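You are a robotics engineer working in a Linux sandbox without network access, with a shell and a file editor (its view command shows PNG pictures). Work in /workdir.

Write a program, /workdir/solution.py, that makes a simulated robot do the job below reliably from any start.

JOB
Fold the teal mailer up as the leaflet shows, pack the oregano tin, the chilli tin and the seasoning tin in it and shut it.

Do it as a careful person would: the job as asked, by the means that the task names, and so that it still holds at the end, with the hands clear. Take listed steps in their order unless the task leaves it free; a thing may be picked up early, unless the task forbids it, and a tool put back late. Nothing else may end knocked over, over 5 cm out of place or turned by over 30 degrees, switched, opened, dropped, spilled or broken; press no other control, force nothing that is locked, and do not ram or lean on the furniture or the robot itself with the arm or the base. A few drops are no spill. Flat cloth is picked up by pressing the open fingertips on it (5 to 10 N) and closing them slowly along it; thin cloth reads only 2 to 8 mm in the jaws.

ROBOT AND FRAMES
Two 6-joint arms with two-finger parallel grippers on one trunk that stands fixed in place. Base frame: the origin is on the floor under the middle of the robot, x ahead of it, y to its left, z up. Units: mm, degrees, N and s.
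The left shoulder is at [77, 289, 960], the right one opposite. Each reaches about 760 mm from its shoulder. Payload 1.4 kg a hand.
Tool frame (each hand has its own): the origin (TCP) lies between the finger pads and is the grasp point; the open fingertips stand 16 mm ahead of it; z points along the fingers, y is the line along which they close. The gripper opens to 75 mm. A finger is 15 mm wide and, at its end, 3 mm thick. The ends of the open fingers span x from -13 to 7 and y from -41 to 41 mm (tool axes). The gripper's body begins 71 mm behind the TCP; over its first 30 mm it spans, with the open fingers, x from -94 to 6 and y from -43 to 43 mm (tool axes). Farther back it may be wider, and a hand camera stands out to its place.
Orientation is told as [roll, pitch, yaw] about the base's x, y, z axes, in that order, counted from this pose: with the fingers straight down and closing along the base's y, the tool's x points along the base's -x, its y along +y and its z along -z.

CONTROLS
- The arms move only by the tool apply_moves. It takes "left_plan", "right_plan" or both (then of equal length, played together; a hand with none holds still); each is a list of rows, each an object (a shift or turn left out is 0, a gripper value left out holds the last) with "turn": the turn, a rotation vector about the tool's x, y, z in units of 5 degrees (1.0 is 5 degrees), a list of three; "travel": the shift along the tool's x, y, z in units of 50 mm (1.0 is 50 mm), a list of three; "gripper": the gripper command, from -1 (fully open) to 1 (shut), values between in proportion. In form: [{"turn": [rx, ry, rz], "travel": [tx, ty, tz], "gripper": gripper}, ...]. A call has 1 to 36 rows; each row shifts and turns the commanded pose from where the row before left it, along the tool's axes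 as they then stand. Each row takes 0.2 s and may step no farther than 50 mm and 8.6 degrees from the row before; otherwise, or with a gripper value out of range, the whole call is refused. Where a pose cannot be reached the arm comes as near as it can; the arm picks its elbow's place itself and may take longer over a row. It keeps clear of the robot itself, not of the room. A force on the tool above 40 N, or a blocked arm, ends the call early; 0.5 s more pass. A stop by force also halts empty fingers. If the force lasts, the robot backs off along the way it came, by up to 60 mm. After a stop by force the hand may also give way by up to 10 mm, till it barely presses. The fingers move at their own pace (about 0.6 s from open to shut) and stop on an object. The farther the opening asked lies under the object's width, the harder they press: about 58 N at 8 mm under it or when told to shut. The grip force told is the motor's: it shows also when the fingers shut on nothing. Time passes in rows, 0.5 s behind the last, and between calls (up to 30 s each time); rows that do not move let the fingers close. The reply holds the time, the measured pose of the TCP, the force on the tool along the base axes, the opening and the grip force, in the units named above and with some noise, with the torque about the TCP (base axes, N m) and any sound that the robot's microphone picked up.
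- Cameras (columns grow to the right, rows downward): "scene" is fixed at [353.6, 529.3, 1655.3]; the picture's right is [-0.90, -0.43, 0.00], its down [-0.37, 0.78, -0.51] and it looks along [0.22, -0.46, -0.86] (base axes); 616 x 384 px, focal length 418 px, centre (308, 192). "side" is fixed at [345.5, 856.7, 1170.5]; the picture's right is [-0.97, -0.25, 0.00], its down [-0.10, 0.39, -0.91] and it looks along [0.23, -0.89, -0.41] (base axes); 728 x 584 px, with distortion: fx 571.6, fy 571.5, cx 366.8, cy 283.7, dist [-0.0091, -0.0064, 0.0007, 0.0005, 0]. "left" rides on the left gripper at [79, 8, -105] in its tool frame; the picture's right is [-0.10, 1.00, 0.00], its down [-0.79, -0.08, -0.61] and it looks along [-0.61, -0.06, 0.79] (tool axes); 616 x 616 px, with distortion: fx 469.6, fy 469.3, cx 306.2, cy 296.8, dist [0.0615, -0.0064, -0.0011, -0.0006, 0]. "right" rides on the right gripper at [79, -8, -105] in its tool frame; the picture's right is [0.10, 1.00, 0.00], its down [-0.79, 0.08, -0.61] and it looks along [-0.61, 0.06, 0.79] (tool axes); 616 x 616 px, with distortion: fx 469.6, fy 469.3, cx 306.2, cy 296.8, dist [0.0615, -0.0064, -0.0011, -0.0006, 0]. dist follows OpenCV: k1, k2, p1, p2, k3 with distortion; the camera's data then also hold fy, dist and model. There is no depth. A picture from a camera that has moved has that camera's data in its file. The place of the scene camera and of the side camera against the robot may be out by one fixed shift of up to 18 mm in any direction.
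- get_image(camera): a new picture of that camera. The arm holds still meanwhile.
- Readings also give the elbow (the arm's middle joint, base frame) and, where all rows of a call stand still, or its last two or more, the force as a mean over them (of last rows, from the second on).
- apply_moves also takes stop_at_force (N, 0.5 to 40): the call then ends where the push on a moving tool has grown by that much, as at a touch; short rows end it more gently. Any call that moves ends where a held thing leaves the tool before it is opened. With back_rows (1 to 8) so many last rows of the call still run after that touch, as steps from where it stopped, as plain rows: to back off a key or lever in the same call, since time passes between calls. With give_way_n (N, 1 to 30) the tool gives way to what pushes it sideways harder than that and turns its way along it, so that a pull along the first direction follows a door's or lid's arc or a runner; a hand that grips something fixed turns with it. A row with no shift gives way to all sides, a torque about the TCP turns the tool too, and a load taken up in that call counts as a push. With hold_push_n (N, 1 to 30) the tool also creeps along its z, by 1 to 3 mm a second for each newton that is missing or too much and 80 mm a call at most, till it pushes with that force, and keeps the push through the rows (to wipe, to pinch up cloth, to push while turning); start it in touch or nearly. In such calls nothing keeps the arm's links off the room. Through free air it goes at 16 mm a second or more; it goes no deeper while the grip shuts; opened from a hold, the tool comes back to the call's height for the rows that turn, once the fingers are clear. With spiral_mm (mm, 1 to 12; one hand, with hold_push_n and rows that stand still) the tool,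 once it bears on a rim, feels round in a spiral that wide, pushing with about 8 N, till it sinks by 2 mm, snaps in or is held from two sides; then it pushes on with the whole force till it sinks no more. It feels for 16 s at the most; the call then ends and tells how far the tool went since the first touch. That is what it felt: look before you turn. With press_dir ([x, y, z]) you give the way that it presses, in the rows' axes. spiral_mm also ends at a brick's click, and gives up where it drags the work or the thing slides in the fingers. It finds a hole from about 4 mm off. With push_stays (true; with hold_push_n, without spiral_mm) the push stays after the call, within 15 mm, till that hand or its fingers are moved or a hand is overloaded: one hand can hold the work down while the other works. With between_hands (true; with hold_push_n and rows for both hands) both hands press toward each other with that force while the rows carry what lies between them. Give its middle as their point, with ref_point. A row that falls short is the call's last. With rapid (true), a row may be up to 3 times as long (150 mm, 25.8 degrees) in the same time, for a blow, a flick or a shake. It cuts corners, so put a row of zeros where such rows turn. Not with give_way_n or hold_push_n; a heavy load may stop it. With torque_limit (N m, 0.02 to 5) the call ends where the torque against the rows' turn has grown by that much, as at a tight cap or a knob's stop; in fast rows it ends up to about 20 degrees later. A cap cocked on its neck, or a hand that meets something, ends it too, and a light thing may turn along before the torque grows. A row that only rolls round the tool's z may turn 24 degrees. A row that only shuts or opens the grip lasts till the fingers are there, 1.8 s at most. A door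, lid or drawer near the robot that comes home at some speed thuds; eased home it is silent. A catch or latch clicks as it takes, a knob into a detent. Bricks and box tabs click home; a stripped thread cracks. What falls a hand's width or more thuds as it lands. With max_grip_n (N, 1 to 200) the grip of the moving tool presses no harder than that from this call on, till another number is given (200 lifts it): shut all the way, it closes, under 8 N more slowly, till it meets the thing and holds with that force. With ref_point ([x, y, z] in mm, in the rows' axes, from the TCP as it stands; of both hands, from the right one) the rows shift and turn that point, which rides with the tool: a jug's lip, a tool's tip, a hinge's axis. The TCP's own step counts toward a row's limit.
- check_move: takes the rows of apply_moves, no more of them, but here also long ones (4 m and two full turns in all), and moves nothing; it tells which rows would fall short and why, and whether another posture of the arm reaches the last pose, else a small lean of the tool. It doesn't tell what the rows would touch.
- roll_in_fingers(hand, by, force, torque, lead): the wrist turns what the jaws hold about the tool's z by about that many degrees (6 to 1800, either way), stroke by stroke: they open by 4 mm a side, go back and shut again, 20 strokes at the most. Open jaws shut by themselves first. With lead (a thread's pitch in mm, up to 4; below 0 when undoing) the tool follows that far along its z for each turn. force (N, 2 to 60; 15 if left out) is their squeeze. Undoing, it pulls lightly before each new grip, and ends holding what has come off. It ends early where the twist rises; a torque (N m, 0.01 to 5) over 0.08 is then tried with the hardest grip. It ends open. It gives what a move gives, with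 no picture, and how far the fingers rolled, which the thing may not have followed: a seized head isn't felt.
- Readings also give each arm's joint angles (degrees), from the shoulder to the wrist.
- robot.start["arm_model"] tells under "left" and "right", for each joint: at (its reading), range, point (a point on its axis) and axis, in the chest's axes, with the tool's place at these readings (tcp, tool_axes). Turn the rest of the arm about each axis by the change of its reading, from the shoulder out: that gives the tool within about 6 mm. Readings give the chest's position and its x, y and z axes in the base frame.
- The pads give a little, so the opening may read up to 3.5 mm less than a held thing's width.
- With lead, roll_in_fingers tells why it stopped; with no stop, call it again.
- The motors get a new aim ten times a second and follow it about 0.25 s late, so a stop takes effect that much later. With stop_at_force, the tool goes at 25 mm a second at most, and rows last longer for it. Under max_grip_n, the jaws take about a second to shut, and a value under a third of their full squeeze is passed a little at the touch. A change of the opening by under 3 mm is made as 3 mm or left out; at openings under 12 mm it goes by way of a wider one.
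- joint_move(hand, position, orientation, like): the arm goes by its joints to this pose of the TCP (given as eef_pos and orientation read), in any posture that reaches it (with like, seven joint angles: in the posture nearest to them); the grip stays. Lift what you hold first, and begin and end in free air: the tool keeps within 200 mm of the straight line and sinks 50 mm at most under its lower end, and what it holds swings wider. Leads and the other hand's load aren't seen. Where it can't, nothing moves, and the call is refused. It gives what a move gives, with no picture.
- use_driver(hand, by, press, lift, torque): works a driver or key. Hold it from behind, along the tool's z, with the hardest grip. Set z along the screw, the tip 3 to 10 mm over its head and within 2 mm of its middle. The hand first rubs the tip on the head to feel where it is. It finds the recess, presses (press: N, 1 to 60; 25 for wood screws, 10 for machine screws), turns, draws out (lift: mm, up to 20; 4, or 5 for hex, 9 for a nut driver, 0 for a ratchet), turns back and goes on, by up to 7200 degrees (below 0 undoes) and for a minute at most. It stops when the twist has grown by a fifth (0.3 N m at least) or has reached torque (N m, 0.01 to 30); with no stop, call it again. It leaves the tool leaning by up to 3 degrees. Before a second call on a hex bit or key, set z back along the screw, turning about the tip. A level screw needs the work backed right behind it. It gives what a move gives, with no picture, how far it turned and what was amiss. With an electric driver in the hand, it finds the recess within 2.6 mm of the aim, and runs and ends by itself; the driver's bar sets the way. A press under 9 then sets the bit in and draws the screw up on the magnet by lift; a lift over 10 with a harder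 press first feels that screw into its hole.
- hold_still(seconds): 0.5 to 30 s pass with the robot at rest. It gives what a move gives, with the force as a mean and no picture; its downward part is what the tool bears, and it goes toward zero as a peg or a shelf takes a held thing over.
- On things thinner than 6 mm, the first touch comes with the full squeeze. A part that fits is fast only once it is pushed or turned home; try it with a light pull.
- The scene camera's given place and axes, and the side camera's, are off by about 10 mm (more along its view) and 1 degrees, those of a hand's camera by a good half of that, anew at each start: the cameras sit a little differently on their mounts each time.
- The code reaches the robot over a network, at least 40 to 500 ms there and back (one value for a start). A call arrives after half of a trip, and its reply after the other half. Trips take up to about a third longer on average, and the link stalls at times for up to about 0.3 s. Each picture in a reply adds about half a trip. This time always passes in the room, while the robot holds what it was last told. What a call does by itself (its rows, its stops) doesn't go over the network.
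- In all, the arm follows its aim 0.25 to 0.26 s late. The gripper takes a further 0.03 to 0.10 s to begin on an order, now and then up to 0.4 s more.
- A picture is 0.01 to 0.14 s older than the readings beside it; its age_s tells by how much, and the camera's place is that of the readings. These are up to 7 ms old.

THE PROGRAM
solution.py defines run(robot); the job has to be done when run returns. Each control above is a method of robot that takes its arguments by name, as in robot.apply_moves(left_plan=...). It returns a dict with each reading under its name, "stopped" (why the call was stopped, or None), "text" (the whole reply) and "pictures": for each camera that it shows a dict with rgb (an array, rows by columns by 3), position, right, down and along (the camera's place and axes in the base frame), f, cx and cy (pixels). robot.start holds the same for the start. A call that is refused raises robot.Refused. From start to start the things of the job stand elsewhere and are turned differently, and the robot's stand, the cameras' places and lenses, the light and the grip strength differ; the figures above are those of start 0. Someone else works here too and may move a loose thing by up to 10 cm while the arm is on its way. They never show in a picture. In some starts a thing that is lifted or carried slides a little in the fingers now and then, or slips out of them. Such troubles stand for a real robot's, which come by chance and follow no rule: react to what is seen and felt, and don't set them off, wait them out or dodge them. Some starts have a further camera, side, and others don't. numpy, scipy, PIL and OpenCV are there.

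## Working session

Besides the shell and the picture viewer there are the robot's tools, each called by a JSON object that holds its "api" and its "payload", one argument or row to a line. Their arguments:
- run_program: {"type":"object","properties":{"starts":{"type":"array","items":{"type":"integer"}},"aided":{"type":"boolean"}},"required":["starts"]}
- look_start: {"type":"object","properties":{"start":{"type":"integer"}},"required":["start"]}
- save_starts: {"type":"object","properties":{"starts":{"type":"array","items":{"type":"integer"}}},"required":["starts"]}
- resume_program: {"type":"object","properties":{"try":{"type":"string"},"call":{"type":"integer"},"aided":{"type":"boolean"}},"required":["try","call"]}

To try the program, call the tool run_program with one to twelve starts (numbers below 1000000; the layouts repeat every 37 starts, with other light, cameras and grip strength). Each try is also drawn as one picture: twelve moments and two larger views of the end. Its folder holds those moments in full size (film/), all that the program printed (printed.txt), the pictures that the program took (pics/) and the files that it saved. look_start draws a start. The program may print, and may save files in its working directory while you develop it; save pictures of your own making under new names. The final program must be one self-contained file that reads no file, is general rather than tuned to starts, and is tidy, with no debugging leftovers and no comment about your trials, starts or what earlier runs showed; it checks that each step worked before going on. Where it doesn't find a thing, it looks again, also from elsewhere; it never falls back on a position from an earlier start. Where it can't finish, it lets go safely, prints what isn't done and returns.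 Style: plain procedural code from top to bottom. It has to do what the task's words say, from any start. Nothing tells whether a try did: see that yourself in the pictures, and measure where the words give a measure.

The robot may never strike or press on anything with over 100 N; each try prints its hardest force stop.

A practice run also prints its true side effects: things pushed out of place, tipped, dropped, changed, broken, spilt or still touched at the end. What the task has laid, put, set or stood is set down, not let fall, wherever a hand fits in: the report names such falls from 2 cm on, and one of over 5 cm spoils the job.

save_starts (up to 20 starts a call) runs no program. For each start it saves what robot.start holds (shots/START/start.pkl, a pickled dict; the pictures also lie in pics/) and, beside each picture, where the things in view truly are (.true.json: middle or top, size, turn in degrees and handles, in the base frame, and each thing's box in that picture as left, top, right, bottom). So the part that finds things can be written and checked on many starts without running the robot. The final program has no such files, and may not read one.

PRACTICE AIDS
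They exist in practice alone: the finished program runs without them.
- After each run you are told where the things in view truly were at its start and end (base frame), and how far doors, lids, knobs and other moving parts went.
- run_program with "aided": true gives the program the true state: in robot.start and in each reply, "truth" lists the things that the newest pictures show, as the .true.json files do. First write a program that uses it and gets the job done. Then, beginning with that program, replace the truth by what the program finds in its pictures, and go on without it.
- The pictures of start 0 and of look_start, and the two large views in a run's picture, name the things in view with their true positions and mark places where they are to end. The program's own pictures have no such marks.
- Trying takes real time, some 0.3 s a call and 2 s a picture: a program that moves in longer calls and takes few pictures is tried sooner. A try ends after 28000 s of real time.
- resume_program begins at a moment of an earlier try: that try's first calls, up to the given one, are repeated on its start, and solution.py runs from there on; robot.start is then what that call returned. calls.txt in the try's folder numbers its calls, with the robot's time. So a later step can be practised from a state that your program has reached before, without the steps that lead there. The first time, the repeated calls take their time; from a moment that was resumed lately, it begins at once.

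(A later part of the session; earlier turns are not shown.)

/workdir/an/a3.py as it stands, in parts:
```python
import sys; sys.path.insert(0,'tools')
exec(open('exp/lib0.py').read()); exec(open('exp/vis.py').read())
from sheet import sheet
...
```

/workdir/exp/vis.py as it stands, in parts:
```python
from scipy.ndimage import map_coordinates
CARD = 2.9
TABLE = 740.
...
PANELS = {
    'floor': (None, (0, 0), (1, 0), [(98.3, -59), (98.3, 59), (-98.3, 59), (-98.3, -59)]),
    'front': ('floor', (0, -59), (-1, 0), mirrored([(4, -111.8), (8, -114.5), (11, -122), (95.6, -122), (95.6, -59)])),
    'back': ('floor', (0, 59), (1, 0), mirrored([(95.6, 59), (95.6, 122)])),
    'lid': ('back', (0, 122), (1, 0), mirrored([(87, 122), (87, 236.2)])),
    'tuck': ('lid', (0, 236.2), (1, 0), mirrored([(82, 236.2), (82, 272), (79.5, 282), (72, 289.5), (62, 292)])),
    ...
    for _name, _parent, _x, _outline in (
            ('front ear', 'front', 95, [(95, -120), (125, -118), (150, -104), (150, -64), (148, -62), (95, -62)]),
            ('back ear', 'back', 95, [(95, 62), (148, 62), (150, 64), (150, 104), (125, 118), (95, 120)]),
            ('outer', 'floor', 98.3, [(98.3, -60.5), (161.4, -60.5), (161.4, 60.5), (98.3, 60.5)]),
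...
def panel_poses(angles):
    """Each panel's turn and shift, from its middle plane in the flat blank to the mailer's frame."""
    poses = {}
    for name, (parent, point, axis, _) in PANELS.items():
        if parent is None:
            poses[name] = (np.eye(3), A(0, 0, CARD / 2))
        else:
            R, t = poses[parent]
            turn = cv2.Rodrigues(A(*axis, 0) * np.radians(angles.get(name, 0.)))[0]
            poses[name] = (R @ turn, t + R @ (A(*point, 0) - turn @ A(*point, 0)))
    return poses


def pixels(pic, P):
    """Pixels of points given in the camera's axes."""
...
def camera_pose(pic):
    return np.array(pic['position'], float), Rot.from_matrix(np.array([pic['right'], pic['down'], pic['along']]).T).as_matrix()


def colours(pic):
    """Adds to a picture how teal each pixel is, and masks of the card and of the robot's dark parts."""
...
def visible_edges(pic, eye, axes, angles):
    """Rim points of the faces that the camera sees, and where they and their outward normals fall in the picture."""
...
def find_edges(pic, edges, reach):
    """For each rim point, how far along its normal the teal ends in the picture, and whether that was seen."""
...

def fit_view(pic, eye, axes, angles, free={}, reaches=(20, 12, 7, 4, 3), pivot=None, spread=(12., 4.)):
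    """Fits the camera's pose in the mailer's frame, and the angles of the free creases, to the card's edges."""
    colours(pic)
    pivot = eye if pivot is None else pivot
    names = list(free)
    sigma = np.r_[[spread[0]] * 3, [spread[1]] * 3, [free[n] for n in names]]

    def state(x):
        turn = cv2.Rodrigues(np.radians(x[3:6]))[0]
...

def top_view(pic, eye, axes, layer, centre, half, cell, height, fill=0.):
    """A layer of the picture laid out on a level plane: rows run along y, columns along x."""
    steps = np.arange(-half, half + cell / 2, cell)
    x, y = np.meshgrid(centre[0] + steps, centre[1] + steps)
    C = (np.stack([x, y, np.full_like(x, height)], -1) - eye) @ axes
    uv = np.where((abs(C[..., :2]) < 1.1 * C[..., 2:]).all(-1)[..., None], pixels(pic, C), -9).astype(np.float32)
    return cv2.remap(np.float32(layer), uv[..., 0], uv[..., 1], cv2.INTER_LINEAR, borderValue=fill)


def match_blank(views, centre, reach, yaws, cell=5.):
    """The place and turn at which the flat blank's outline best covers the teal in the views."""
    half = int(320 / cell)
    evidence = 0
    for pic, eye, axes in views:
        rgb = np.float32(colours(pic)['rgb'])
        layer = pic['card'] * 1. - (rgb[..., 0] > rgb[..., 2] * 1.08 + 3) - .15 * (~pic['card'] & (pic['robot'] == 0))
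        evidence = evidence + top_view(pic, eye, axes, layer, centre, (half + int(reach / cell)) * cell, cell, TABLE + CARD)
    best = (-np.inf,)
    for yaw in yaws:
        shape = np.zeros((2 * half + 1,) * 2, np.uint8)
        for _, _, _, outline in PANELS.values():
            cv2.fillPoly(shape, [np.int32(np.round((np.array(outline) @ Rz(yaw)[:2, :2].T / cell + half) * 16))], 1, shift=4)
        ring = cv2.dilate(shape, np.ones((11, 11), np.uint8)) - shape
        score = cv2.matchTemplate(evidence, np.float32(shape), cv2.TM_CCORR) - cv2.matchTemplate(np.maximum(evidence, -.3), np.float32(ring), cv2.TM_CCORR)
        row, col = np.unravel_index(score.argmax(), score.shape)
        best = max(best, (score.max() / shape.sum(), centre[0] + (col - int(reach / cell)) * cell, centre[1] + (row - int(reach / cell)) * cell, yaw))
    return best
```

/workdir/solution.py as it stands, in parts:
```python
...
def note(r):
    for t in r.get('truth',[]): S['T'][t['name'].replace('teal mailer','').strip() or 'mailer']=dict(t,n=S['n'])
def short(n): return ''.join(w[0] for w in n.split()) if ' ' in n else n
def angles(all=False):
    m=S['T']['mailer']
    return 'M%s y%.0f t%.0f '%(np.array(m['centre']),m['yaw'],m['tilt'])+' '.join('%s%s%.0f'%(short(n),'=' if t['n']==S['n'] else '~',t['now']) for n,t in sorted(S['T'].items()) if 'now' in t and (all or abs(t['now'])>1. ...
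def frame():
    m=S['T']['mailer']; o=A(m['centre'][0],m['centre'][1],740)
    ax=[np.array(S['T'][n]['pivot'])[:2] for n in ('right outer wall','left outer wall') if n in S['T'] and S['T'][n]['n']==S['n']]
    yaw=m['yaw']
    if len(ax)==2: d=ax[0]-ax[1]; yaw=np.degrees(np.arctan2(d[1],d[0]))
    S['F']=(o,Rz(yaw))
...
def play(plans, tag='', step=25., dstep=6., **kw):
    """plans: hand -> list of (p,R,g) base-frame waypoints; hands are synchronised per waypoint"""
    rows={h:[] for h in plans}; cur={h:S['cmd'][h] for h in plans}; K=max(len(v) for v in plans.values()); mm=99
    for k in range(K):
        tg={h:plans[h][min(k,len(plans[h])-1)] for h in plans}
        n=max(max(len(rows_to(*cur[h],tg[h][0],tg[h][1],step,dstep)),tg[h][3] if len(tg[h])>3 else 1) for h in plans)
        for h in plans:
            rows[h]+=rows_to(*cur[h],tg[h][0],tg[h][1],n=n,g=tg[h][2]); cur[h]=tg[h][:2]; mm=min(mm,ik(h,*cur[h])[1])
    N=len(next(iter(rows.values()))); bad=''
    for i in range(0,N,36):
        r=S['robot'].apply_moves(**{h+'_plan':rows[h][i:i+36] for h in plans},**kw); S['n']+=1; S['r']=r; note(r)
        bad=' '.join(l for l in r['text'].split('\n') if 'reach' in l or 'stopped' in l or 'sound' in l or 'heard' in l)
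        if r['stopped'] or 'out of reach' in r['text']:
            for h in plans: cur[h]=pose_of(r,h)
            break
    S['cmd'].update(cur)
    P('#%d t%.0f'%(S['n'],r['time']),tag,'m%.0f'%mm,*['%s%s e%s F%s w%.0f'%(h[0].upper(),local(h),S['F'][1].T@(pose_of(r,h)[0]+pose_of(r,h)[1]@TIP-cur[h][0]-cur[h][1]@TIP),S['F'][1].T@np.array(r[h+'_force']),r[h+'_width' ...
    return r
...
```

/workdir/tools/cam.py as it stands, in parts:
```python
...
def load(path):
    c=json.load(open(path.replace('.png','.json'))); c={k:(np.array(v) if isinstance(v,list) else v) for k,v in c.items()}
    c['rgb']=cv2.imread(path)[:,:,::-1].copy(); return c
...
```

```bash
cd /workdir; mkdir -p src; cat > src/a_base.py <<'E'
"""Folds a roll-end mailer from its flat blank, packs three tins into it and shuts it.

Lengths are in mm and angles in degrees.  The mailer's frame has its origin on the table under the middle of the
floor, X to the right side wall and Y to the lid.
"""
import cv2
import numpy as np
from scipy.ndimage import map_coordinates
from scipy.optimize import least_squares

HANDS = ('left', 'right')
SIDE = {'left': 1, 'right': -1}
OTHER = {'left': 'right', 'right': 'left'}
OPEN, SHUT = -1., 1.
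S = {}


class GiveUp(Exception):
    """A step did not work and cannot be repeated."""


# ---------------------------------------------------------------- geometry

def A(*values):
    return np.array(values, float)


X, Y, Z = np.eye(3)


def unit(v):
    return np.array(v, float) / np.linalg.norm(v)


def sin(angle):
    return np.sin(np.radians(angle))


def cos(angle):
    return np.cos(np.radians(angle))


def atan(y, x):
    return np.degrees(np.arctan2(y, x))


def wrap(angle):
    return (angle + 180) % 360 - 180


def turn(vector):
    """The rotation matrix of a rotation vector."""
    return cv2.Rodrigues(np.radians(np.array(vector, float)))[0]


def turn_of(R):
    """The rotation vector of a rotation matrix."""
    axis = A(R[2, 1] - R[1, 2], R[0, 2] - R[2, 0], R[1, 0] - R[0, 1]) / 2
    size = np.linalg.norm(axis)
    return axis / max(size, 1e-12) * atan(size, (np.trace(R) - 1) / 2)


def Rx(angle):
    return turn([angle, 0, 0])


def Ry(angle):
    return turn([0, angle, 0])


def Rz(angle):
    return turn([0, 0, angle])


def tool_axes(fingers, camera):
    """The tool's axes with the fingers pointing one way and the camera as far as can be toward another."""
    z = unit(fingers)
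    x = unit(camera - z * (camera @ z))
    return np.array([x, np.cross(z, x), z]).T


def lean(toward, angle):
    """Straight down, tipped by an angle toward a level direction."""
    return -Z * cos(angle) + unit(toward) * sin(angle)


# ---------------------------------------------------------------- the arms

JOINT_RANGE = np.array([[-148, 173], [-88, 118], [2, 175], [-88, 88], [2, 178], [-118, 118]], float)
FLANGE = np.array([[0., 0, 1], [0, 1, 0], [-1, 0, 0]])
WRIST_TO_TCP = A(44, 0, 166.3)
TIP = A(.5, 0, 16)
MASSES = A(1.4, 1., .45, .4, .7)
# What may be off in an arm: its joints' zeros, gains and sag, its foot's shift and tilt, its camera's shift and tilt.
ERROR_MEAN = np.r_[np.zeros(12), 0, .04, .08, .5, .5, .1, np.zeros(12)]
ERROR_SIZE = np.r_[.4, .6, .6, 3, 2, 2, [.012] * 6, .01, .05, .1, .4, .6, .2, 25, 25, 15, .6, .8, 4, 9, 7, 9, .7, .7, .7]


def shoulder(hand):
    return A(60, 300 * SIDE[hand], 960)


def forward(hand, q):
    """The TCP's pose at these joint angles, and a point and the axis of each joint."""
    s = SIDE[hand]
    R = Rz(-s * q[0])
    points = [shoulder(hand), shoulder(hand) + 20 * R[:, 0]]
    for angle, link in ((q[1], (0, 0, 264)), (q[2] - 90, (245, 0, 60)), (q[3], (74, 0, 0))):
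        R = R @ Ry(angle)
        points.append(points[-1] + R @ link)
    T = R @ Rz(s * (q[4] - 90)) @ Rx(-s * q[5]) @ FLANGE
    axes = [-s * Z, R[:, 1], R[:, 1], R[:, 1], s * R[:, 2], -s * T[:, 2]]
    return points[-1] + T @ WRIST_TO_TCP, T, np.array(points + points[-1:]), np.array(axes)


def inverse(hand, p, R):
    """The joint angles of a TCP pose, and how far they stay from the arm's limits."""
    s = SIDE[hand]
    w = p - R @ WRIST_TO_TCP - shoulder(hand)
    pan = atan(w[1], w[0])
    M = Rz(-pan) @ R @ FLANGE.T
    yaw, pitch = np.degrees(np.arcsin(np.clip(M[1, 0], -1, 1))), atan(-M[2, 0], M[0, 0])
    N = Rz(-yaw) @ Ry(-pitch) @ M
    out, up = np.hypot(w[0], w[1]) - 20 - 74 * cos(pitch), w[2] + 74 * sin(pitch)
    upper, fore, span = 264., np.hypot(245, 60), np.hypot(out, up)
    acos = lambda c: np.degrees(np.arccos(np.clip(c, -1, 1)))
    lift = atan(out, up) - acos((upper ** 2 + span ** 2 - fore ** 2) / (2 * upper * span))
    elbow = acos((span ** 2 - upper ** 2 - fore ** 2) / (2 * upper * fore)) + atan(60, 245)
    q = A(-s * pan, lift, elbow, pitch - lift - elbow + 90, 90 + s * yaw, -s * atan(N[2, 1], N[1, 1]))
    return q, min((q - JOINT_RANGE[:, 0]).min(), (JOINT_RANGE[:, 1] - q).min(), (upper + fore - span) / 2)


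def posture(hand, p, R):
    """The joint angles of a TCP pose and the torques that gravity puts on the joints there."""
    q = inverse(hand, p, R)[0]
    _, T, points, axes = forward(hand, q)
    centres = np.array([(points[1] + points[2]) / 2, (points[2] + points[3]) / 2, points[3], points[4], points[4] + T @ (5, 0, 60)])
    moments = [MASSES[k:] @ (centres[k:] - point) for k, point in zip((0, 0, 1, 2, 4, 4), points)]
    return q, np.cross(axes, moments)[:, 2] * 9.81e-3


def erring_pose(hand, q, torques, error):
    """Where an arm with these errors truly holds its TCP."""
    p, R = forward(hand, q + error[:6] + error[6:12] * (q - (30, 30, 100, 30, 90, 0)) - error[12:18] * torques)[:2]
    tilt = turn(error[21:24])
    return shoulder(hand) + error[18:21] + tilt @ (p - shoulder(hand)), tilt @ R


def true_pose(hand, p, R):
    """Where the TCP truly is when it reads p and R."""
    q, torques = posture(hand, p, R)
    p0, R0 = forward(hand, q)[:2]
    p1, R1 = erring_pose(hand, q, torques, S['error'][hand])
    return p + p1 - p0, R1 @ R0.T @ R


def reading_for(hand, p, R):
    """What the TCP has to read in order to be at p and R."""
    aim, axes = p, R
    for _ in range(3):
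        got, got_axes = true_pose(hand, aim, axes)
        aim, axes = aim + p - got, R @ got_axes.T @ axes
    return aim, axes


def reading(hand, reply=None):
    reply = reply or S['reply']
    roll, pitch, yaw = reply[hand + '_orientation']
    return A(*reply[hand + '_eef_pos']), Rz(yaw) @ Ry(pitch) @ Rx(roll) @ np.diag([-1., 1, -1])
E
python3 - <<'E'
s=open('exp/vis.py').read()
i=s.index('CARD = 2.9'); j=s.index('def fit_view'); k=s.index('def top_view')
body=s[i:j]+'@@FIT@@\n\n\n'+s[k:]
body=body.replace("    return np.array(pic['position'], float), Rot.from_matrix(np.array([pic['right'], pic['down'], pic['along']]).T).as_matrix()",
"    u, _, v = np.linalg.svd(np.array([pic['right'], pic['down'], pic['along']], float).T)\n    return A(*pic['position']), u @ v")
body=body.replace("            turn = cv2.Rodrigues(A(*axis, 0) * np.radians(angles.get(name, 0.)))[0]\n            poses[name] = (R @ turn, t + R @ (A(*point, 0) - turn @ A(*point, 0)))",
"            fold = turn(A(*axis, 0) * angles.get(name, 0.))\n            poses[name] = (R @ fold, t + R @ (A(*point, 0) - fold @ A(*point, 0)))")
fit='''def fit_mailer(views, place, angles, free={}, slack=(8., 3.), reaches=(20, 12, 7, 4, 3)):
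    """Fits the mailer's place, its free creases and a small error of each camera to the card's edges in the views.

    A view is a picture with the camera's place, its axes and how far they may be off.  free and slack tell how far
    each crease and the mailer's place and turn may be off.
    """
    names = list(free)
    shared = 3 + len(names)
    sigma = np.r_[slack[0], slack[0], slack[1], [free[n] for n in names], np.repeat([s for v in views for s in v[3]], 3)]

    def folded(x):
        return {**angles, **{n: angles.get(n, 0.) + d for n, d in zip(names, x[3:])}}

    def camera(x, k):
        own, F = x[shared + 6 * k:][:6], Rz(place[2] + x[2])
        return F.T @ (views[k][1] + own[:3] - A(*(place[:2] + x[:2]), TABLE)), F.T @ turn(own[3:]) @ views[k][2]

    def project(x, edges):
        poses = list(panel_poses(folded(x)).values())
        turns, shifts = np.array([p[0] for p in poses]), np.array([p[1] for p in poses])
        along = []
        for k, e in enumerate(edges):
            eye, axes = camera(x, k)
            points = np.einsum('nij,nj->ni', turns[e['index']], e['local']) + shifts[e['index']]
            along.append((pixels(views[k][0], (points - eye) @ axes) * e['normal']).sum(1))
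        return np.concatenate(along)

    x = np.zeros(len(sigma))
    for reach in reaches:
        edges = [visible_edges(colours(v[0]), *camera(x, k), folded(x)) for k, v in enumerate(views)]
        offset, found, hidden = map(np.concatenate, zip(*[find_edges(v[0], e, reach) for v, e in zip(views, edges)]))
        base = project(x, edges)
        J = np.array([(project(x + .02 * d, edges) - base) / .02 for d in np.eye(len(x))]).T
        step = np.zeros(len(x))
        for scale in (.5, .35, .25, .2, .2):
            weight = found / (1 + ((offset - J @ step) / (scale * reach)) ** 2) ** 2 / (1.5 + .15 * reach) ** 2
            H = J.T @ (J * weight[:, None]) + np.diag(sigma ** -2.)
            step = np.linalg.solve(H, J.T @ (weight * offset) - x / sigma ** 2)
        x = x + step
    good = found & (abs(offset - J @ step) < 1.5)
    seen = good | ~hidden
    index = np.concatenate([e['index'] for e in edges])
    cov = np.linalg.inv(H)
    doubt = np.sqrt(np.diag(cov))
    return {'place': place + x[:3], 'angles': folded(x), 'cov': cov, 'place doubt': doubt[:3], 'doubt': dict(zip(names, doubt[3:])),
            'cameras': [(v[1] + x[shared + 6 * k:][:3], turn(x[shared + 6 * k + 3:][:3]) @ v[2]) for k, v in enumerate(views)],
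            'good': int(good.sum()), 'seen': int(seen.sum()), 'score': good.sum() - .7 * (seen & ~good).sum(),
            'counts': {n: (int(good[index == k].sum()), int(seen[index == k].sum())) for k, n in enumerate(PANELS)}}'''
open('src/b_vision.py','w').write('\n\n# ---------------------------------------------------------------- the mailer and how it is seen\n\n'+body.replace('@@FIT@@',fit).replace("for pic, eye, axes in views:","for pic, eye, axes, _ in views:"))
E
cat > src/c_motion.py <<'E'


# ---------------------------------------------------------------- moving

# Points of a hand, in the tool's frame: camera, gripper body and wrist.
HAND_POINTS = np.array([[104, -20, -105], [104, 20, -105], [79, 0, -85], [79, 0, -125], [-94, -45, -62], [-94, 45, -62],
                        [6, -58, -71], [6, 58, -71], [-80, 0, -170], [-8, 0, -170], [-44, 40, -170], [-44, -40, -170]], float)


def mailer_frame(place=None):
    x, y, yaw = S['place'] if place is None else place
    return A(x, y, TABLE), Rz(yaw)


def in_room(point, axes, at=TIP, place=None):
    """The TCP pose that puts the tool's point 'at' on a point of the mailer's frame."""
    origin, F = mailer_frame(place)
    return origin + F @ (np.array(point, float) - axes @ at), F @ axes


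def tip_now(hand, at=TIP):
    """Where a point of the tool is now, and the tool's axes, in the mailer's frame."""
    origin, F = mailer_frame()
    p, R = true_pose(hand, *reading(hand))
    return F.T @ (p + R @ at - origin), F.T @ R


def margin(hand, p, R):
    """How much room a TCP pose leaves to the arm's limits, the robot's body and the table; below 0 it is not to be had."""
    points = p + HAND_POINTS @ R.T
    body = np.maximum(points[:, 0] - 150, 870 - points[:, 2]).min()
    return min(inverse(hand, p, R)[1], body / 2, (points[:, 2].min() - TABLE - 5) * 2)


def move(plans, step=25., swing=6., **options):
    """Plays lists of (position, axes, grip[, rows]) in the room's frame, one list a hand, all in step."""
    rows, aims = {h: [] for h in plans}, {h: [] for h in plans}
    last = {h: S['aim'][h] for h in plans}
    for k in range(max(map(len, plans.values()))):
        goals = {h: plan[min(k, len(plan) - 1)] for h, plan in plans.items()}
        ends = {h: reading_for(h, *goal[:2]) for h, goal in goals.items()}
        count = max(max(np.linalg.norm(ends[h][0] - last[h][0]) / step, np.linalg.norm(turn_of(last[h][1].T @ ends[h][1])) / swing,
                        *goals[h][3:], 1) for h in plans)
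        count = int(np.ceil(count - 1e-6))
        for h in plans:
            p, R = last[h]
            shift, spin = (ends[h][0] - p) / count, turn_of(R.T @ ends[h][1]) / count
            for _ in range(count):
                rows[h].append({'travel': (R.T @ shift / 50).tolist(), 'turn': (spin / 5).tolist()})
                if goals[h][2] is not None:
                    rows[h][-1]['gripper'] = float(goals[h][2])
                p, R = p + shift, R @ turn(spin)
                aims[h].append((p, R))
            last[h] = ends[h]
    total = len(rows[next(iter(plans))])
    size = int(np.ceil(total / np.ceil(total / 36)))
    for first in range(0, total, size):
        reply = S['reply'] = S['robot'].apply_moves(**{h + '_plan': rows[h][first:first + size] for h in plans}, **options)
        S['heard'] += reply['text']
        short = [h for h in plans if reply['stopped'] or h + ' hand out of reach' in reply['text']]
        for h in plans:
            S['aim'][h] = reading(h) if h in short else aims[h][min(first + size, total) - 1]
        if short:
            return False
    return True


def sweep(hand, waypoints, at=TIP, **options):
    """Moves one hand through (point, axes[, grip[, rows]]) of the mailer's frame."""
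    return move({hand: [(*in_room(w[0], w[1], at), *(w[2:] or [None])) for w in waypoints]}, **options)


def by_joints(hand, start, end, count=6):
    """Poses on the way from one pose to another with the tip on a straight line and the wrist's joints turning evenly."""
    (p0, R0), (p1, R1) = start, end
    q0, q1 = inverse(hand, p0, R0)[0], inverse(hand, p1, R1)[0]
    return [(p0 + (p1 - p0) * k / count, forward(hand, q0 + (q1 - q0) * k / count)[1]) for k in range(1, count)] + [end]


def fly(hand, p, R, grip=None):
    """Goes straight to a pose through free air."""
    start = true_pose(hand, *S['aim'][hand])
    count = int(max(np.linalg.norm(p - start[0]) / 40, np.linalg.norm(turn_of(start[1].T @ R)) / 7)) + 1
    return move({hand: [(*pose, grip) for pose in by_joints(hand, start, (p, R), count)]}, step=48., swing=8.3)


def park(hand, grip=None):
    """Takes a hand out of the way, to its own side."""
    s = SIDE[hand]
    return fly(hand, A(300, 40 + 440 * s, TABLE + 200), tool_axes(lean(X, 15), -X), grip)


# ---------------------------------------------------------------- looking

def snap(camera):
    """A new view: the picture, where its camera truly is, and how far that may be off."""
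    reply = S['robot'].get_image(camera=camera)
    pic = colours(dict(reply['pictures'][camera]))
    if camera not in HANDS:
        return (pic, *S['fixed'].get(camera, (*camera_pose(pic), (15., 1.5))))
    pic['reading'] = p, R = reading(camera, reply)
    eye, axes = camera_pose(pic)
    pic['mount'] = R.T @ (eye - p), R.T @ axes
    return (pic, *mounted(pic, true_pose(camera, p, R), S['error'][camera]), (1., .25))


def mounted(pic, pose, error):
    """The pose of a hand's camera when the TCP has this pose."""
    p, R = pose
    return p + R @ (pic['mount'][0] + error[24:27]), R @ turn(error[27:30]) @ pic['mount'][1]


def fingertip_pixel(pics, error):
    """Where the end of the shut fingers stands out against the card, or None."""
    u, v = np.int32(pixels(pics[0], tip_in_camera(pics[0], error)))
    finger = np.mean([~pic['card'][v - 25:v + 30, u - 30:u + 31] for pic in pics], 0) > .7
    rows = np.flatnonzero(finger.sum(1) >= 4)
    if len(pics) < 5 or not len(rows) or not 3 < rows[0] < 45:
        return None
    return A(u - 30 + np.nonzero(finger[rows[0] + 1:rows[0] + 5])[1].mean(), v - 25 + rows[0] - .5)


def tip_in_camera(pic, error):
    eye, axes = mounted(pic, (np.zeros(3), np.eye(3)), error)
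    return (A(4.8, 0, 15.5) - eye) @ axes


def solve_arm(hand, shots):
    """The arm's errors that best explain where its camera was found in pictures of the blank, and what is left over."""
    pics = [pic for pic, _ in shots]
    postures = [posture(hand, *pic['reading']) for pic in pics]
    weights = [np.linalg.inv(np.linalg.cholesky(fit['cov'][3:, 3:] + np.diag([.5] * 3 + [.1] * 3) ** 2)) for _, fit in shots]
    tip = fingertip_pixel(pics, S['error'][hand])

    def residuals(error):
        parts = []
        for (pic, fit), (q, torques), weight in zip(shots, postures, weights):
            eye, axes = mounted(pic, erring_pose(hand, q, torques, error), error)
            parts.append(weight @ np.r_[fit['cameras'][0][0] - eye, turn_of(fit['cameras'][0][1] @ axes.T)])
        if tip is not None:
            parts.append(pixels(pics[0], tip_in_camera(pics[0], error)) - tip)
        return np.r_[np.concatenate(parts), (error - ERROR_MEAN) / ERROR_SIZE]

    result = least_squares(residuals, S['error'][hand], x_scale=ERROR_SIZE, loss='soft_l1', f_scale=2., max_nfev=8)
    return result.x, np.sqrt((result.fun[:6 * len(shots)].reshape(-1, 6) ** 2).mean(1))


def camera_from_blank(view, spread):
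    """Fits a camera's pose to the flat blank at its known place; None if the picture does not bear that out."""
    pic, eye, axes, _ = view
    best = fit_mailer([(pic, eye, axes, spread)], S['place'], {}, slack=(.01, .01), reaches=(30, 20, 12, 7, 4, 3))
    if best['good'] < .75 * best['seen']:
        _, x, y, yaw = match_blank([view], S['place'][:2], 70, S['place'][2] + np.arange(-10, 11, 2), 4.)
        back = Rz(S['place'][2] - yaw)
        moved = (pic, mailer_frame()[0] + back @ (eye - A(x, y, TABLE)), back @ axes, spread)
        best = max(best, fit_mailer([moved], S['place'], {}, slack=(.01, .01), reaches=(20, 12, 7, 4, 3, 3)), key=lambda f: f['score'])
    return best if best['good'] > max(60, .7 * best['seen']) else None


def calibration_poses(hand, count):
    """Poses over the blank, as unlike each other as the arm allows, from which the camera sees much of its rim."""
    random = np.random.default_rng(0)
    origin, F = mailer_frame()
    toward = unit((origin - shoulder(hand)) * (1, 1, 0))
    pool = []
    for _ in range(2500):
        p = origin + A(*random.uniform(-170, 170, 2), random.uniform(65, 170))
        R = tool_axes(lean(Rz(random.uniform(-180, 180)) @ X, random.uniform(0, 45)), Rz(random.uniform(-110, 110)) @ -toward)
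        eye, sight = p + R @ (79, 0, -105), R @ (-.45, 0, .89)
        spot = F.T @ (eye + sight * (TABLE - eye[2]) / min(sight[2], -.01) - origin)
        points = p + HAND_POINTS @ R.T
        if sight[2] < -.6 and abs(spot[0]) < 150 and -70 < spot[1] < 200 and points[:, 0].max() < origin[0] + 190 \
                and points[:, 2].min() > TABLE + 60 and margin(hand, p, R) > 12:
            pool.append((p, R, inverse(hand, p, R)[0] * (2, 2, 1.5, 1, 1.3, .7)))
    if len(pool) < count:
        raise GiveUp('the %s hand cannot look at the blank' % hand)
    chosen = [max(pool, key=lambda c: c[0][2] - 150 * (c[1] @ (-.45, 0, .89))[2])]
    while len(chosen) < count:
        chosen.append(max(pool, key=lambda c: min(np.linalg.norm(c[2] - d[2]) for d in chosen)))
    tour = [chosen.pop(0)]
    while chosen:
        tour.append(chosen.pop(int(np.argmin([np.linalg.norm(c[2] - tour[-1][2]) for c in chosen]))))
    return [pose[:2] for pose in tour]


def calibrate(hand, count=12):
    """Learns how the arm and its camera are off by looking at the flat blank from many sides."""
    shots = []
    for pose in calibration_poses(hand, count):
        fly(hand, *pose, SHUT)
        view = snap(hand)
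        fit = camera_from_blank(view, (25., 5.) if len(shots) < 3 else (12., 4.))
        if fit:
            shots.append((view[0], fit))
            S['error'][hand], misfit = solve_arm(hand, shots)
            LOG('cal', hand, fit['good'], fit['seen'], misfit.round(1))
        else:
            LOG('cal', hand, 'no fit')
    return len(shots) >= .7 * count and (misfit > 2.5).sum() <= 1


def begin(robot):
    S.clear()
    S.update(robot=robot, reply=robot.start, heard='', fixed={}, angles={}, error={h: ERROR_MEAN.copy() for h in HANDS},
             aim={h: reading(h, robot.start) for h in HANDS})
E
cat > src/x_debug.py <<'E'


import pickle, os, json
np.set_printoptions(precision=1, suppress=True, linewidth=220)
_LOG = open('log.txt', 'w')
DBG = {'n': 0, 'T': {}, 'pic': 0}
def LOG(*a): print(*a, file=_LOG, flush=True)
SHORT = {'front wall': 'front', 'back wall': 'back', 'lid': 'lid', 'tuck flap': 'tuck'}
for _w, _c in (('right', 'R'), ('left', 'L')):
    SHORT.update({_w + ' front ear': 'fe' + _c, _w + ' back ear': 'be' + _c, _w + ' outer wall': 'out' + _c, _w + ' wall top': 'top' + _c,
                  _w + ' inner wall': 'in' + _c, _w + ' lid wing': 'w' + _c, _w + ' wing': 'w' + _c})
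def truth_line():
    T = DBG['T']; m = T.get('')
    if m is None: return ''
    return 'M%s y%.0f t%.0f ' % (np.int32(m['centre']), m['yaw'], m['tilt']) + ' '.join('%s%s%.0f' % (n, '=' if t['n'] == DBG['n'] else '~', t['now']) for n, t in sorted(T.items()) if 'now' in t and abs(t['now']) > 1.5)
class Spy:
    def __init__(self, robot):
        self.r = robot; self.start = robot.start; self.Refused = robot.Refused; self.note(robot.start)
    def note(self, r):
        for t in r.get('truth', []):
            n = t['name'].replace('teal mailer', '').strip(); DBG['T'][SHORT.get(n, n)] = dict(t, n=DBG['n'])
    def __getattr__(self, name):
        def call(**k):
            r = getattr(self.r, name)(**k)
            DBG['n'] += 1; self.note(r)
            if name == 'apply_moves' and 'place' in S and not DBG.get('quiet'):
                F = mailer_frame()[1]; out = []; old = S['reply']; S['reply'] = r
                for h in HANDS:
                    if h + '_plan' in k: out.append('%s%s F%s w%.0f' % (h[0].upper(), tip_now(h)[0], (F.T @ A(*r[h + '_force'])).round(0), r[h + '_width']))
                S['reply'] = old
                bad = ' '.join(l for l in r['text'].split('\n') if 'reach' in l or 'stopped' in l or 'sound' in l or 'heard' in l or 'click' in l)
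                LOG('#%d t%.0f' % (DBG['n'], r['time']), *out, '|', truth_line(), bad[:200])
            return r
        return call
def overlay(view, fit=None, k=0, text=''):
    pic, eye, axes, _ = view
    im = np.ascontiguousarray(pic['rgb'][:, :, ::-1]).copy()
    place, angles = (fit['place'], fit['angles']) if fit else (S['place'], S['angles'])
    if fit: eye, axes = fit['cameras'][k]
    o, F = mailer_frame(place)
    e = visible_edges(pic, F.T @ (eye - o), F.T @ axes, angles); off, found, hidden = find_edges(pic, e, 3)
    for uv, of, f, hd in zip(e['uv'], off, found, hidden):
        cv2.circle(im, tuple(np.int32(uv * 16)), 22, (0, 255, 0) if f and abs(of) < 1.5 else (255, 128, 0) if hd else (0, 0, 255), -1, cv2.LINE_AA, 4)
    cv2.putText(im, text, (4, im.shape[0] - 8), 0, .55, (0, 0, 0), 3); cv2.putText(im, text, (4, im.shape[0] - 8), 0, .55, (255, 255, 255), 1)
    return im
def save_state(tag):
    pickle.dump({k: v for k, v in S.items() if k not in ('robot', 'reply')}, open('state_%s.pkl' % tag, 'wb')); LOG('STATE', tag, 'call', DBG['n'])
def load_state(robot, path, n=0):
    DBG['n'] = n; begin(Spy(robot)); S.update(pickle.load(open(path, 'rb')))
def show(*cams):
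    for c in cams: S['robot'].get_image(camera=c)
    LOG('#%d pic' % DBG['n'], cams, truth_line())
E
cat > exp/e5.py <<'E'


def find_blank():
    views = [snap(c) for c in ('scene', 'left', 'right')]
    _, x, y, yaw = match_blank(views, (420, 120), 300, np.arange(-180, 180, 5), 8.)
    S['place'] = A(x, y, yaw)
    LOG('coarse', S['place'], truth_line())
    park('right', SHUT)
    fly('left', A(min(x, 400) - 20, y, TABLE + 200), tool_axes(lean(X, 5), -X), SHUT)
    view = snap('left')
    _, x, y, yaw = match_blank([view], S['place'][:2], 100, yaw + np.arange(-16, 17, 2), 4.)
    fit = fit_mailer([view], A(x, y, yaw), {})
    S['place'] = fit['place']; LOG('fine', S['place'], fit['good'], fit['seen'])


def run(robot):
    import time
    begin(Spy(robot)); DBG['quiet'] = 1
    find_blank()
    for hand in HANDS:
        t = time.time()
        LOG(hand, calibrate(hand), time.time() - t); LOG(np.array2string(S['error'][hand], precision=2))
        park(hand)
    save_state('cal')
E
cat > tools/mk.sh <<'E'
#!/bin/bash
cd /workdir; cat src/[a-w]_*.py src/x_debug.py $1 > solution.py; python3 -m py_compile solution.py
E
chmod +x tools/mk.sh; tools/mk.sh exp/e5.py
```

```text
(no output)
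```

{"api": "run_program", "payload": {
  "starts": [12,10],
  "aided": true
}}

```text
start 12: the program crashed; ended at 1 s after 2 calls; force stops 0; side effects: none; picture: runs/010_start12/film.png
truly, at the start (base frame, mm): teal mailer middle [379.0, 58.0, 741.0], turned -66.0 degrees; oregano tin middle [316.0, -319.0, 753.0], turned -66.0 degrees; teal mailer inside top [383.0, 60.0, 743.0], turned -66.0 degrees; chilli tin middle [390.0, -296.0, 753.0], turned -83.0 degrees; seasoning tin middle [465.0, -273.0, 753.0], turned -69.0 degrees; teal mailer front wall middle [297.0, 21.0, 741.0], turned to 0.0 degrees (shut 90.0, open 0.0); teal mailer left front ear middle [248.0, 132.0, 741.0], turned to -0.0 degrees (shut 90.0, open 0.0); teal mailer left outer wall middle [326.0, 177.0, 741.0], turned to -0.0 degrees (shut 90.0, open 0.0); teal mailer right front ear middle [348.0, -89.0, 741.0], turned to -0.0 degrees (shut 90.0, open 0.0); teal mailer left wall top middle [312.0, 209.0, 741.0], turned to 0.0 degrees (shut 90.0, open 0.0); narrow packing tray middle [390.0, -296.0, 745.0], turned -73.0 degrees; teal mailer right outer wall middle [433.0, -60.0, 741.0], turned to -0.0 degrees (shut 90.0, open 0.0); teal mailer back wall middle [462.0, 96.0, 741.0], turned to -0.0 degrees (shut 90.0, open 0.0); teal mailer left inner wall middle [297.0, 240.0, 741.0], turned to 0.0 degrees (shut 90.0, open 0.0); teal mailer left back ear middle [411.0, 206.0, 741.0], turned to 0.0 degrees (shut 90.0, open 0.0); teal mailer right wall top middle [447.0, -92.0, 741.0], turned to 0.0 degrees (shut 90.0, open 0.0)
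truly, at the end (base frame, mm): teal mailer middle [379.0, 58.0, 741.0], turned -66.0 degrees; oregano tin middle [316.0, -319.0, 753.0], turned -66.0 degrees; teal mailer inside top [383.0, 60.0, 743.0], turned -66.0 degrees; chilli tin middle [390.0, -296.0, 753.0], turned -83.0 degrees; seasoning tin middle [465.0, -273.0, 753.0], turned -69.0 degrees; teal mailer front wall middle [297.0, 21.0, 741.0], turned to 0.0 degrees (shut 90.0, open 0.0); teal mailer left front ear middle [248.0, 132.0, 741.0], turned to -0.0 degrees (shut 90.0, open 0.0); teal mailer left outer wall middle [326.0, 177.0, 741.0], turned to -0.0 degrees (shut 90.0, open 0.0); teal mailer right front ear middle [348.0, -89.0, 741.0], turned to -0.0 degrees (shut 90.0, open 0.0); teal mailer left wall top middle [312.0, 209.0, 741.0], turned to 0.0 degrees (shut 90.0, open 0.0); narrow packing tray middle [390.0, -296.0, 745.0], turned -73.0 degrees; teal mailer right outer wall middle [433.0, -60.0, 741.0], turned to -0.0 degrees (shut 90.0, open 0.0); teal mailer back wall middle [462.0, 96.0, 741.0], turned to -0.0 degrees (shut 90.0, open 0.0); teal mailer left inner wall middle [297.0, 240.0, 741.0], turned to 0.0 degrees (shut 90.0, open 0.0); teal mailer left back ear middle [411.0, 206.0, 741.0], turned to 0.0 degrees (shut 90.0, open 0.0); teal mailer right wall top middle [447.0, -92.0, 741.0], turned to 0.0 degrees (shut 90.0, open 0.0)
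truly, parts that move: teal mailer front wall turns from 90 (shut) to 0 (open) degrees: 0 at the start, 0 to 0 on the way, 0 at the end; teal mailer left front ear turns from 90 (shut) to 0 (open) degrees: -0 at the start, -0 to -0 on the way, -0 at the end; teal mailer left outer wall turns from 90 (shut) to 0 (open) degrees: -0 at the start, -0 to -0 on the way, -0 at the end; teal mailer right front ear turns from 90 (shut) to 0 (open) degrees: -0 at the start, -0 to -0 on the way, -0 at the end; teal mailer left wall top turns from 90 (shut) to 0 (open) degrees: 0 at the start, 0 to 0 on the way, 0 at the end; teal mailer right outer wall turns from 90 (shut) to 0 (open) degrees: -0 at the start, -0 to -0 on the way, -0 at the end; teal mailer back wall turns from 90 (shut) to 0 (open) degrees: -0 at the start, -0 to -0 on the way, -0 at the end; teal mailer left inner wall turns from 90 (shut) to 0 (open) degrees: 0 at the start, 0 to 0 on the way, 0 at the end
Traceback (most recent call last):
  File "solution.py", line 695, in run
    find_blank()
    ~~~~~~~~~~^^
  File "solution.py", line 680, in find_blank
    views = [snap(c) for c in ('scene', 'left', 'right')]
             ~~~~^^^
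  File "solution.py", line 520, in snap
    pic['reading'] = p, R = reading(camera, reply)
                            ~~~~~~~^^^^^^^^^^^^^^^
  File "solution.py", line 168, in reading
    roll, pitch, yaw = reply[hand + '_orientation']
                       ~~~~~^^^^^^^^^^^^^^^^^^^^^^^
KeyError: 'left_orientation'

start 10: the program crashed; ended at 2 s after 2 calls; force stops 0; side effects: none; picture: runs/010_start10/film.png
truly, at the start (base frame, mm): teal mailer middle [346.0, 259.0, 741.0], turned -97.0 degrees; oregano tin middle [500.0, -63.0, 753.0], turned 108.0 degrees; teal mailer inside top [350.0, 259.0, 743.0], turned -97.0 degrees; chilli tin middle [423.0, -77.0, 753.0], turned 91.0 degrees; seasoning tin middle [347.0, -92.0, 753.0], turned 105.0 degrees; teal mailer back wall middle [436.0, 248.0, 741.0], turned to -0.0 degrees (shut 90.0, open 0.0); teal mailer left outer wall middle [362.0, 388.0, 741.0], turned to -0.0 degrees (shut 90.0, open 0.0); teal mailer left back ear middle [450.0, 368.0, 741.0], turned to 0.0 degrees (shut 90.0, open 0.0); teal mailer front wall middle [257.0, 270.0, 741.0], turned to -0.0 degrees (shut 90.0, open 0.0); teal mailer left wall top middle [367.0, 423.0, 741.0], turned to 0.0 degrees (shut 90.0, open 0.0); teal mailer lid middle [524.0, 237.0, 741.0], turned to -0.0 degrees (shut 90.0, open 0.0); teal mailer left front ear middle [273.0, 390.0, 741.0], turned to -0.0 degrees (shut 90.0, open 0.0); teal mailer right back ear middle [420.0, 128.0, 741.0], turned to 0.0 degrees (shut 90.0, open 0.0); teal mailer right outer wall middle [330.0, 130.0, 741.0], turned to -0.0 degrees (shut 90.0, open 0.0); teal mailer left lid wing middle [539.0, 347.0, 741.0], turned to 0.0 degrees (shut 90.0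, open 0.0); teal mailer left inner wall middle [371.0, 457.0, 741.0], turned to 0.0 degrees (shut 90.0, open 0.0)
truly, at the end (base frame, mm): teal mailer middle [346.0, 259.0, 741.0], turned -97.0 degrees; oregano tin middle [500.0, -63.0, 753.0], turned 108.0 degrees; teal mailer inside top [350.0, 259.0, 743.0], turned -97.0 degrees; chilli tin middle [423.0, -77.0, 753.0], turned 91.0 degrees; seasoning tin middle [347.0, -92.0, 753.0], turned 105.0 degrees; teal mailer back wall middle [436.0, 248.0, 741.0], turned to -0.0 degrees (shut 90.0, open 0.0); teal mailer left outer wall middle [362.0, 388.0, 741.0], turned to -0.0 degrees (shut 90.0, open 0.0); teal mailer left back ear middle [450.0, 368.0, 741.0], turned to 0.0 degrees (shut 90.0, open 0.0); teal mailer front wall middle [257.0, 270.0, 741.0], turned to -0.0 degrees (shut 90.0, open 0.0); teal mailer left wall top middle [367.0, 423.0, 741.0], turned to 0.0 degrees (shut 90.0, open 0.0); teal mailer lid middle [524.0, 237.0, 741.0], turned to -0.0 degrees (shut 90.0, open 0.0); teal mailer left front ear middle [273.0, 390.0, 741.0], turned to -0.0 degrees (shut 90.0, open 0.0); teal mailer right back ear middle [420.0, 128.0, 741.0], turned to 0.0 degrees (shut 90.0, open 0.0); teal mailer right outer wall middle [330.0, 130.0, 741.0], turned to -0.0 degrees (shut 90.0, open 0.0); teal mailer left lid wing middle [539.0, 347.0, 741.0], turned to 0.0 degrees (shut 90.0, open 0.0); teal mailer left inner wall middle [371.0, 457.0, 741.0], turned to 0.0 degrees (shut 90.0, open 0.0)
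truly, parts that move: teal mailer back wall turns from 90 (shut) to 0 (open) degrees: -0 at the start, -0 to -0 on the way, -0 at the end; teal mailer left outer wall turns from 90 (shut) to 0 (open) degrees: -0 at the start, -0 to -0 on the way, -0 at the end; teal mailer left back ear turns from 90 (shut) to 0 (open) degrees: 0 at the start, 0 to 0 on the way, 0 at the end; teal mailer front wall turns from 90 (shut) to 0 (open) degrees: -0 at the start, -0 to -0 on the way, -0 at the end; teal mailer left wall top turns from 90 (shut) to 0 (open) degrees: 0 at the start, 0 to 0 on the way, 0 at the end; teal mailer lid turns from 90 (shut) to 0 (open) degrees: -0 at the start, -0 to -0 on the way, -0 at the end; teal mailer left front ear turns from 90 (shut) to 0 (open) degrees: -0 at the start, -0 to -0 on the way, -0 at the end; teal mailer right back ear turns from 90 (shut) to 0 (open) degrees: 0 at the start, 0 to 0 on the way, 0 at the end
Traceback (most recent call last):
  File "solution.py", line 695, in run
    find_blank()
    ~~~~~~~~~~^^
  File "solution.py", line 680, in find_blank
    views = [snap(c) for c in ('scene', 'left', 'right')]
             ~~~~^^^
  File "solution.py", line 520, in snap
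    pic['reading'] = p, R = reading(camera, reply)
                            ~~~~~~~^^^^^^^^^^^^^^^
  File "solution.py", line 168, in reading
    roll, pitch, yaw = reply[hand + '_orientation']
                       ~~~~~^^^^^^^^^^^^^^^^^^^^^^^
KeyError: 'left_orientation'
```

```bash
cd /workdir; python3 - <<'E'
s=open('src/c_motion.py').read()
s=s.replace('''    reply = S['robot'].get_image(camera=camera)
    pic = colours(dict(reply['pictures'][camera]))
''','''    pic = colours(dict(S['robot'].get_image(camera=camera)['pictures'][camera]))
''')
s=s.replace('''    pic['reading'] = p, R = reading(camera, reply)
    eye, axes = camera_pose(pic)
    pic['mount'] = R.T @ (eye - p), R.T @ axes
    return (pic, *mounted(pic, true_pose(camera, p, R), S['error'][camera]), (1., .25))
''','''    eye, axes = camera_pose(pic)
    pic['mount'] = S['mount'][camera]
    R = axes @ pic['mount'][1].T
    pic['reading'] = eye - R @ pic['mount'][0], R
    return (pic, *mounted(pic, true_pose(camera, *pic['reading']), S['error'][camera]), (1., .25))
''')
s=s.replace('''             aim={h: reading(h, robot.start) for h in HANDS})
''','''             aim={h: reading(h, robot.start) for h in HANDS}, mount={})
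    for hand in HANDS:
        if hand in robot.start.get('pictures', {}):
            (p, R), (eye, axes) = reading(hand), camera_pose(robot.start['pictures'][hand])
            S['mount'][hand] = R.T @ (eye - p), R.T @ axes
''')
open('src/c_motion.py','w').write(s)
E
cat > tools/mock.py <<'E'
"""usage: mock.py START  -- runs solution.py against a kinematic stand-in (no physics) to catch crashes"""
import sys,os,pickle,runpy,copy,numpy as np,cv2
os.makedirs('/tmp/mock',exist_ok=True); os.chdir('/tmp/mock')
G=runpy.run_path('/workdir/solution.py'); G=G['run'].__globals__
s=int(sys.argv[1]); st=pickle.load(open(f'/workdir/shots/{s}/start.pkl','rb')); T=pickle.load(open('/workdir/an/layouts.pkl','rb'))[s]
from scipy.spatial.transform import Rotation as Rot
class Robot:
    class Refused(Exception): pass
    def __init__(self):
        self.start=st; self.pose={h:G['reading'](h,st) for h in G['HANDS']}; self.t=0; self.w={h:75. for h in self.pose}; self.n=0
        self.mount={h:(R.T@(G['camera_pose'](st['pictures'][h])[0]-p),R.T@G['camera_pose'](st['pictures'][h])[1]) for h,(p,R) in self.pose.items()}
        self.place=np.array([*T['teal mailer']['centre'][:2],T['teal mailer']['yaw']]); self.angles={}
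    def reply(self,text=''):
        r={'stopped':None,'text':text,'time':self.t,'pictures':{}}
        for h,(p,R) in self.pose.items():
            r[h+'_eef_pos']=p.tolist(); r[h+'_orientation']=Rot.from_matrix(R@np.diag([-1.,1,-1])).as_euler('xyz',degrees=True).tolist()
            r[h+'_force']=[0,0,0]; r[h+'_width']=self.w[h]; r[h+'_grasp_force']=0
        return r
    def apply_moves(self,left_plan=None,right_plan=None,**k):
        self.n+=1
        for h,plan in (('left',left_plan),('right',right_plan)):
            if not plan: continue
            assert 1<=len(plan)<=36; p,R=self.pose[h]; worst=(99,)
            for i,row in enumerate(plan):
                t=np.array(row.get('travel',[0,0,0]))*50; v=np.array(row.get('turn',[0,0,0]))*5
                assert np.linalg.norm(t)<=50 and np.linalg.norm(v)<=8.6,(t,v)
                p=p+R@t; R=R@G['turn'](v); worst=min(worst,(round(G['margin'](h,p,R),1),i,G['inverse'](h,p,R)[0].round().tolist(),p.round().tolist()))
                if 'gripper' in row: self.w[h]=(1-row['gripper'])*37.5
            if worst[0]<2: print('call',self.n,h,'margin',worst)
            self.pose[h]=(p,R)
        self.t+=.2*len(left_plan or right_plan)+.5
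        return self.reply()
    def hold_still(self,seconds): self.t+=seconds; return self.reply()
    def get_image(self,camera):
        self.n+=1; pic={k:v for k,v in st['pictures'][camera].items()}
        if camera in self.pose:
            p,R=self.pose[camera]; ax=R@self.mount[camera][1]; pic.update(position=p+R@self.mount[camera][0],right=ax[:,0],down=ax[:,1],along=ax[:,2])
        eye,ax=G['camera_pose'](pic); im=np.full(pic['rgb'].shape,(215,185,140),np.uint8)
        place,angles=(G['S']['place'],G['S']['angles']) if G['DBG'].get('follow') else (self.place,self.angles)
        o,F=G['mailer_frame'](place)
        for n,(R,t) in G['panel_poses'](angles).items():
            O=np.array(G['PANELS'][n][3],float); O=np.concatenate([np.linspace(a,b,8,endpoint=False) for a,b in zip(O,np.roll(O,-1,0))])
            C=((np.c_[O,np.full(len(O),1.45)]@R.T+t)@F.T+o-eye)@ax; C=C[C[:,2]>20]
            if len(C)>2: cv2.fillPoly(im,[np.int32(np.clip(G['pixels'](pic,C),-3000,3000)*16)],(70,180,185),cv2.LINE_AA,4)
        pic['rgb']=im; return {'pictures':{camera:pic},'text':'','stopped':None}
r=Robot(); G['run'](r); print('sim time',r.t,'calls',r.n)
E
tools/mk.sh exp/e5.py; time python3 tools/mock.py 10; cat /tmp/mock/log.txt | cut -c1-200 | tail -22
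```

```text
sim time 62.99999999999999 calls 56
cal left 229 261 [0.1 0.1 0.1 0.1 0.1 0.2 0.2 0.1]
cal left 118 129 [0.2 0.1 0.1 0.1 0.1 0.2 0.2 0.2 0.2]
cal left 195 220 [0.2 0.2 0.1 0.1 0.1 0.2 0.2 0.2 0.2 0.1]
cal left 156 162 [0.2 0.2 0.1 0.1 0.1 0.2 0.2 0.2 0.2 0.1 0.2]
cal left 160 173 [0.2 0.2 0.1 0.1 0.1 0.1 0.1 0.2 0.2 0.1 0.2 0.2]
left True 3.7180652618408203
[ 0.   -0.14  0.14 -0.03 -0.   -0.01  0.   -0.   -0.    0.    0.    0.   -0.    0.01 -0.01  0.17  0.47  0.1  -2.    0.6   0.37 -0.01 -0.04 -0.03 -0.22 -0.03  0.45 -0.01  0.05  0.  ]
cal right 134 167 [0.]
cal right 149 165 [0.1 0.1]
cal right 226 263 [0.1 0.1 0. ]
cal right 261 301 [0.1 0.1 0.1 0.1]
cal right 191 202 [0.2 0.1 0.1 0.2 0.2]
cal right 151 153 [0.2 0.1 0.1 0.2 0.2 0.1]
cal right 93 94 [0.2 0.1 0.1 0.2 0.2 0.1 0.1]
cal right 144 151 [0.2 0.1 0.1 0.2 0.2 0.1 0.1 0.2]
cal right 183 206 [0.2 0.1 0.1 0.2 0.2 0.1 0.1 0.2 0.2]
cal right 262 300 [0.2 0.1 0.1 0.2 0.2 0.1 0.1 0.2 0.2 0.1]
cal right 257 279 [0.2 0.1 0.1 0.2 0.2 0.1 0.1 0.2 0.2 0.1 0.2]
cal right 273 293 [0.3 0.1 0.1 0.2 0.2 0.1 0.1 0.2 0.2 0.1 0.2 0.1]
right True 3.518918514251709
[-0.   -0.1  -0.14 -0.2  -0.01 -0.02 -0.   -0.    0.    0.    0.    0.   -0.    0.02  0.03  0.28  0.45  0.1  -2.7   0.84  0.83 -0.01 -0.02 -0.04 -0.11  0.1   0.2   0.    0.04 -0.  ]
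STATE cal call 56
real	0m8.386s
user	0m8.242s
sys	0m0.157s
```

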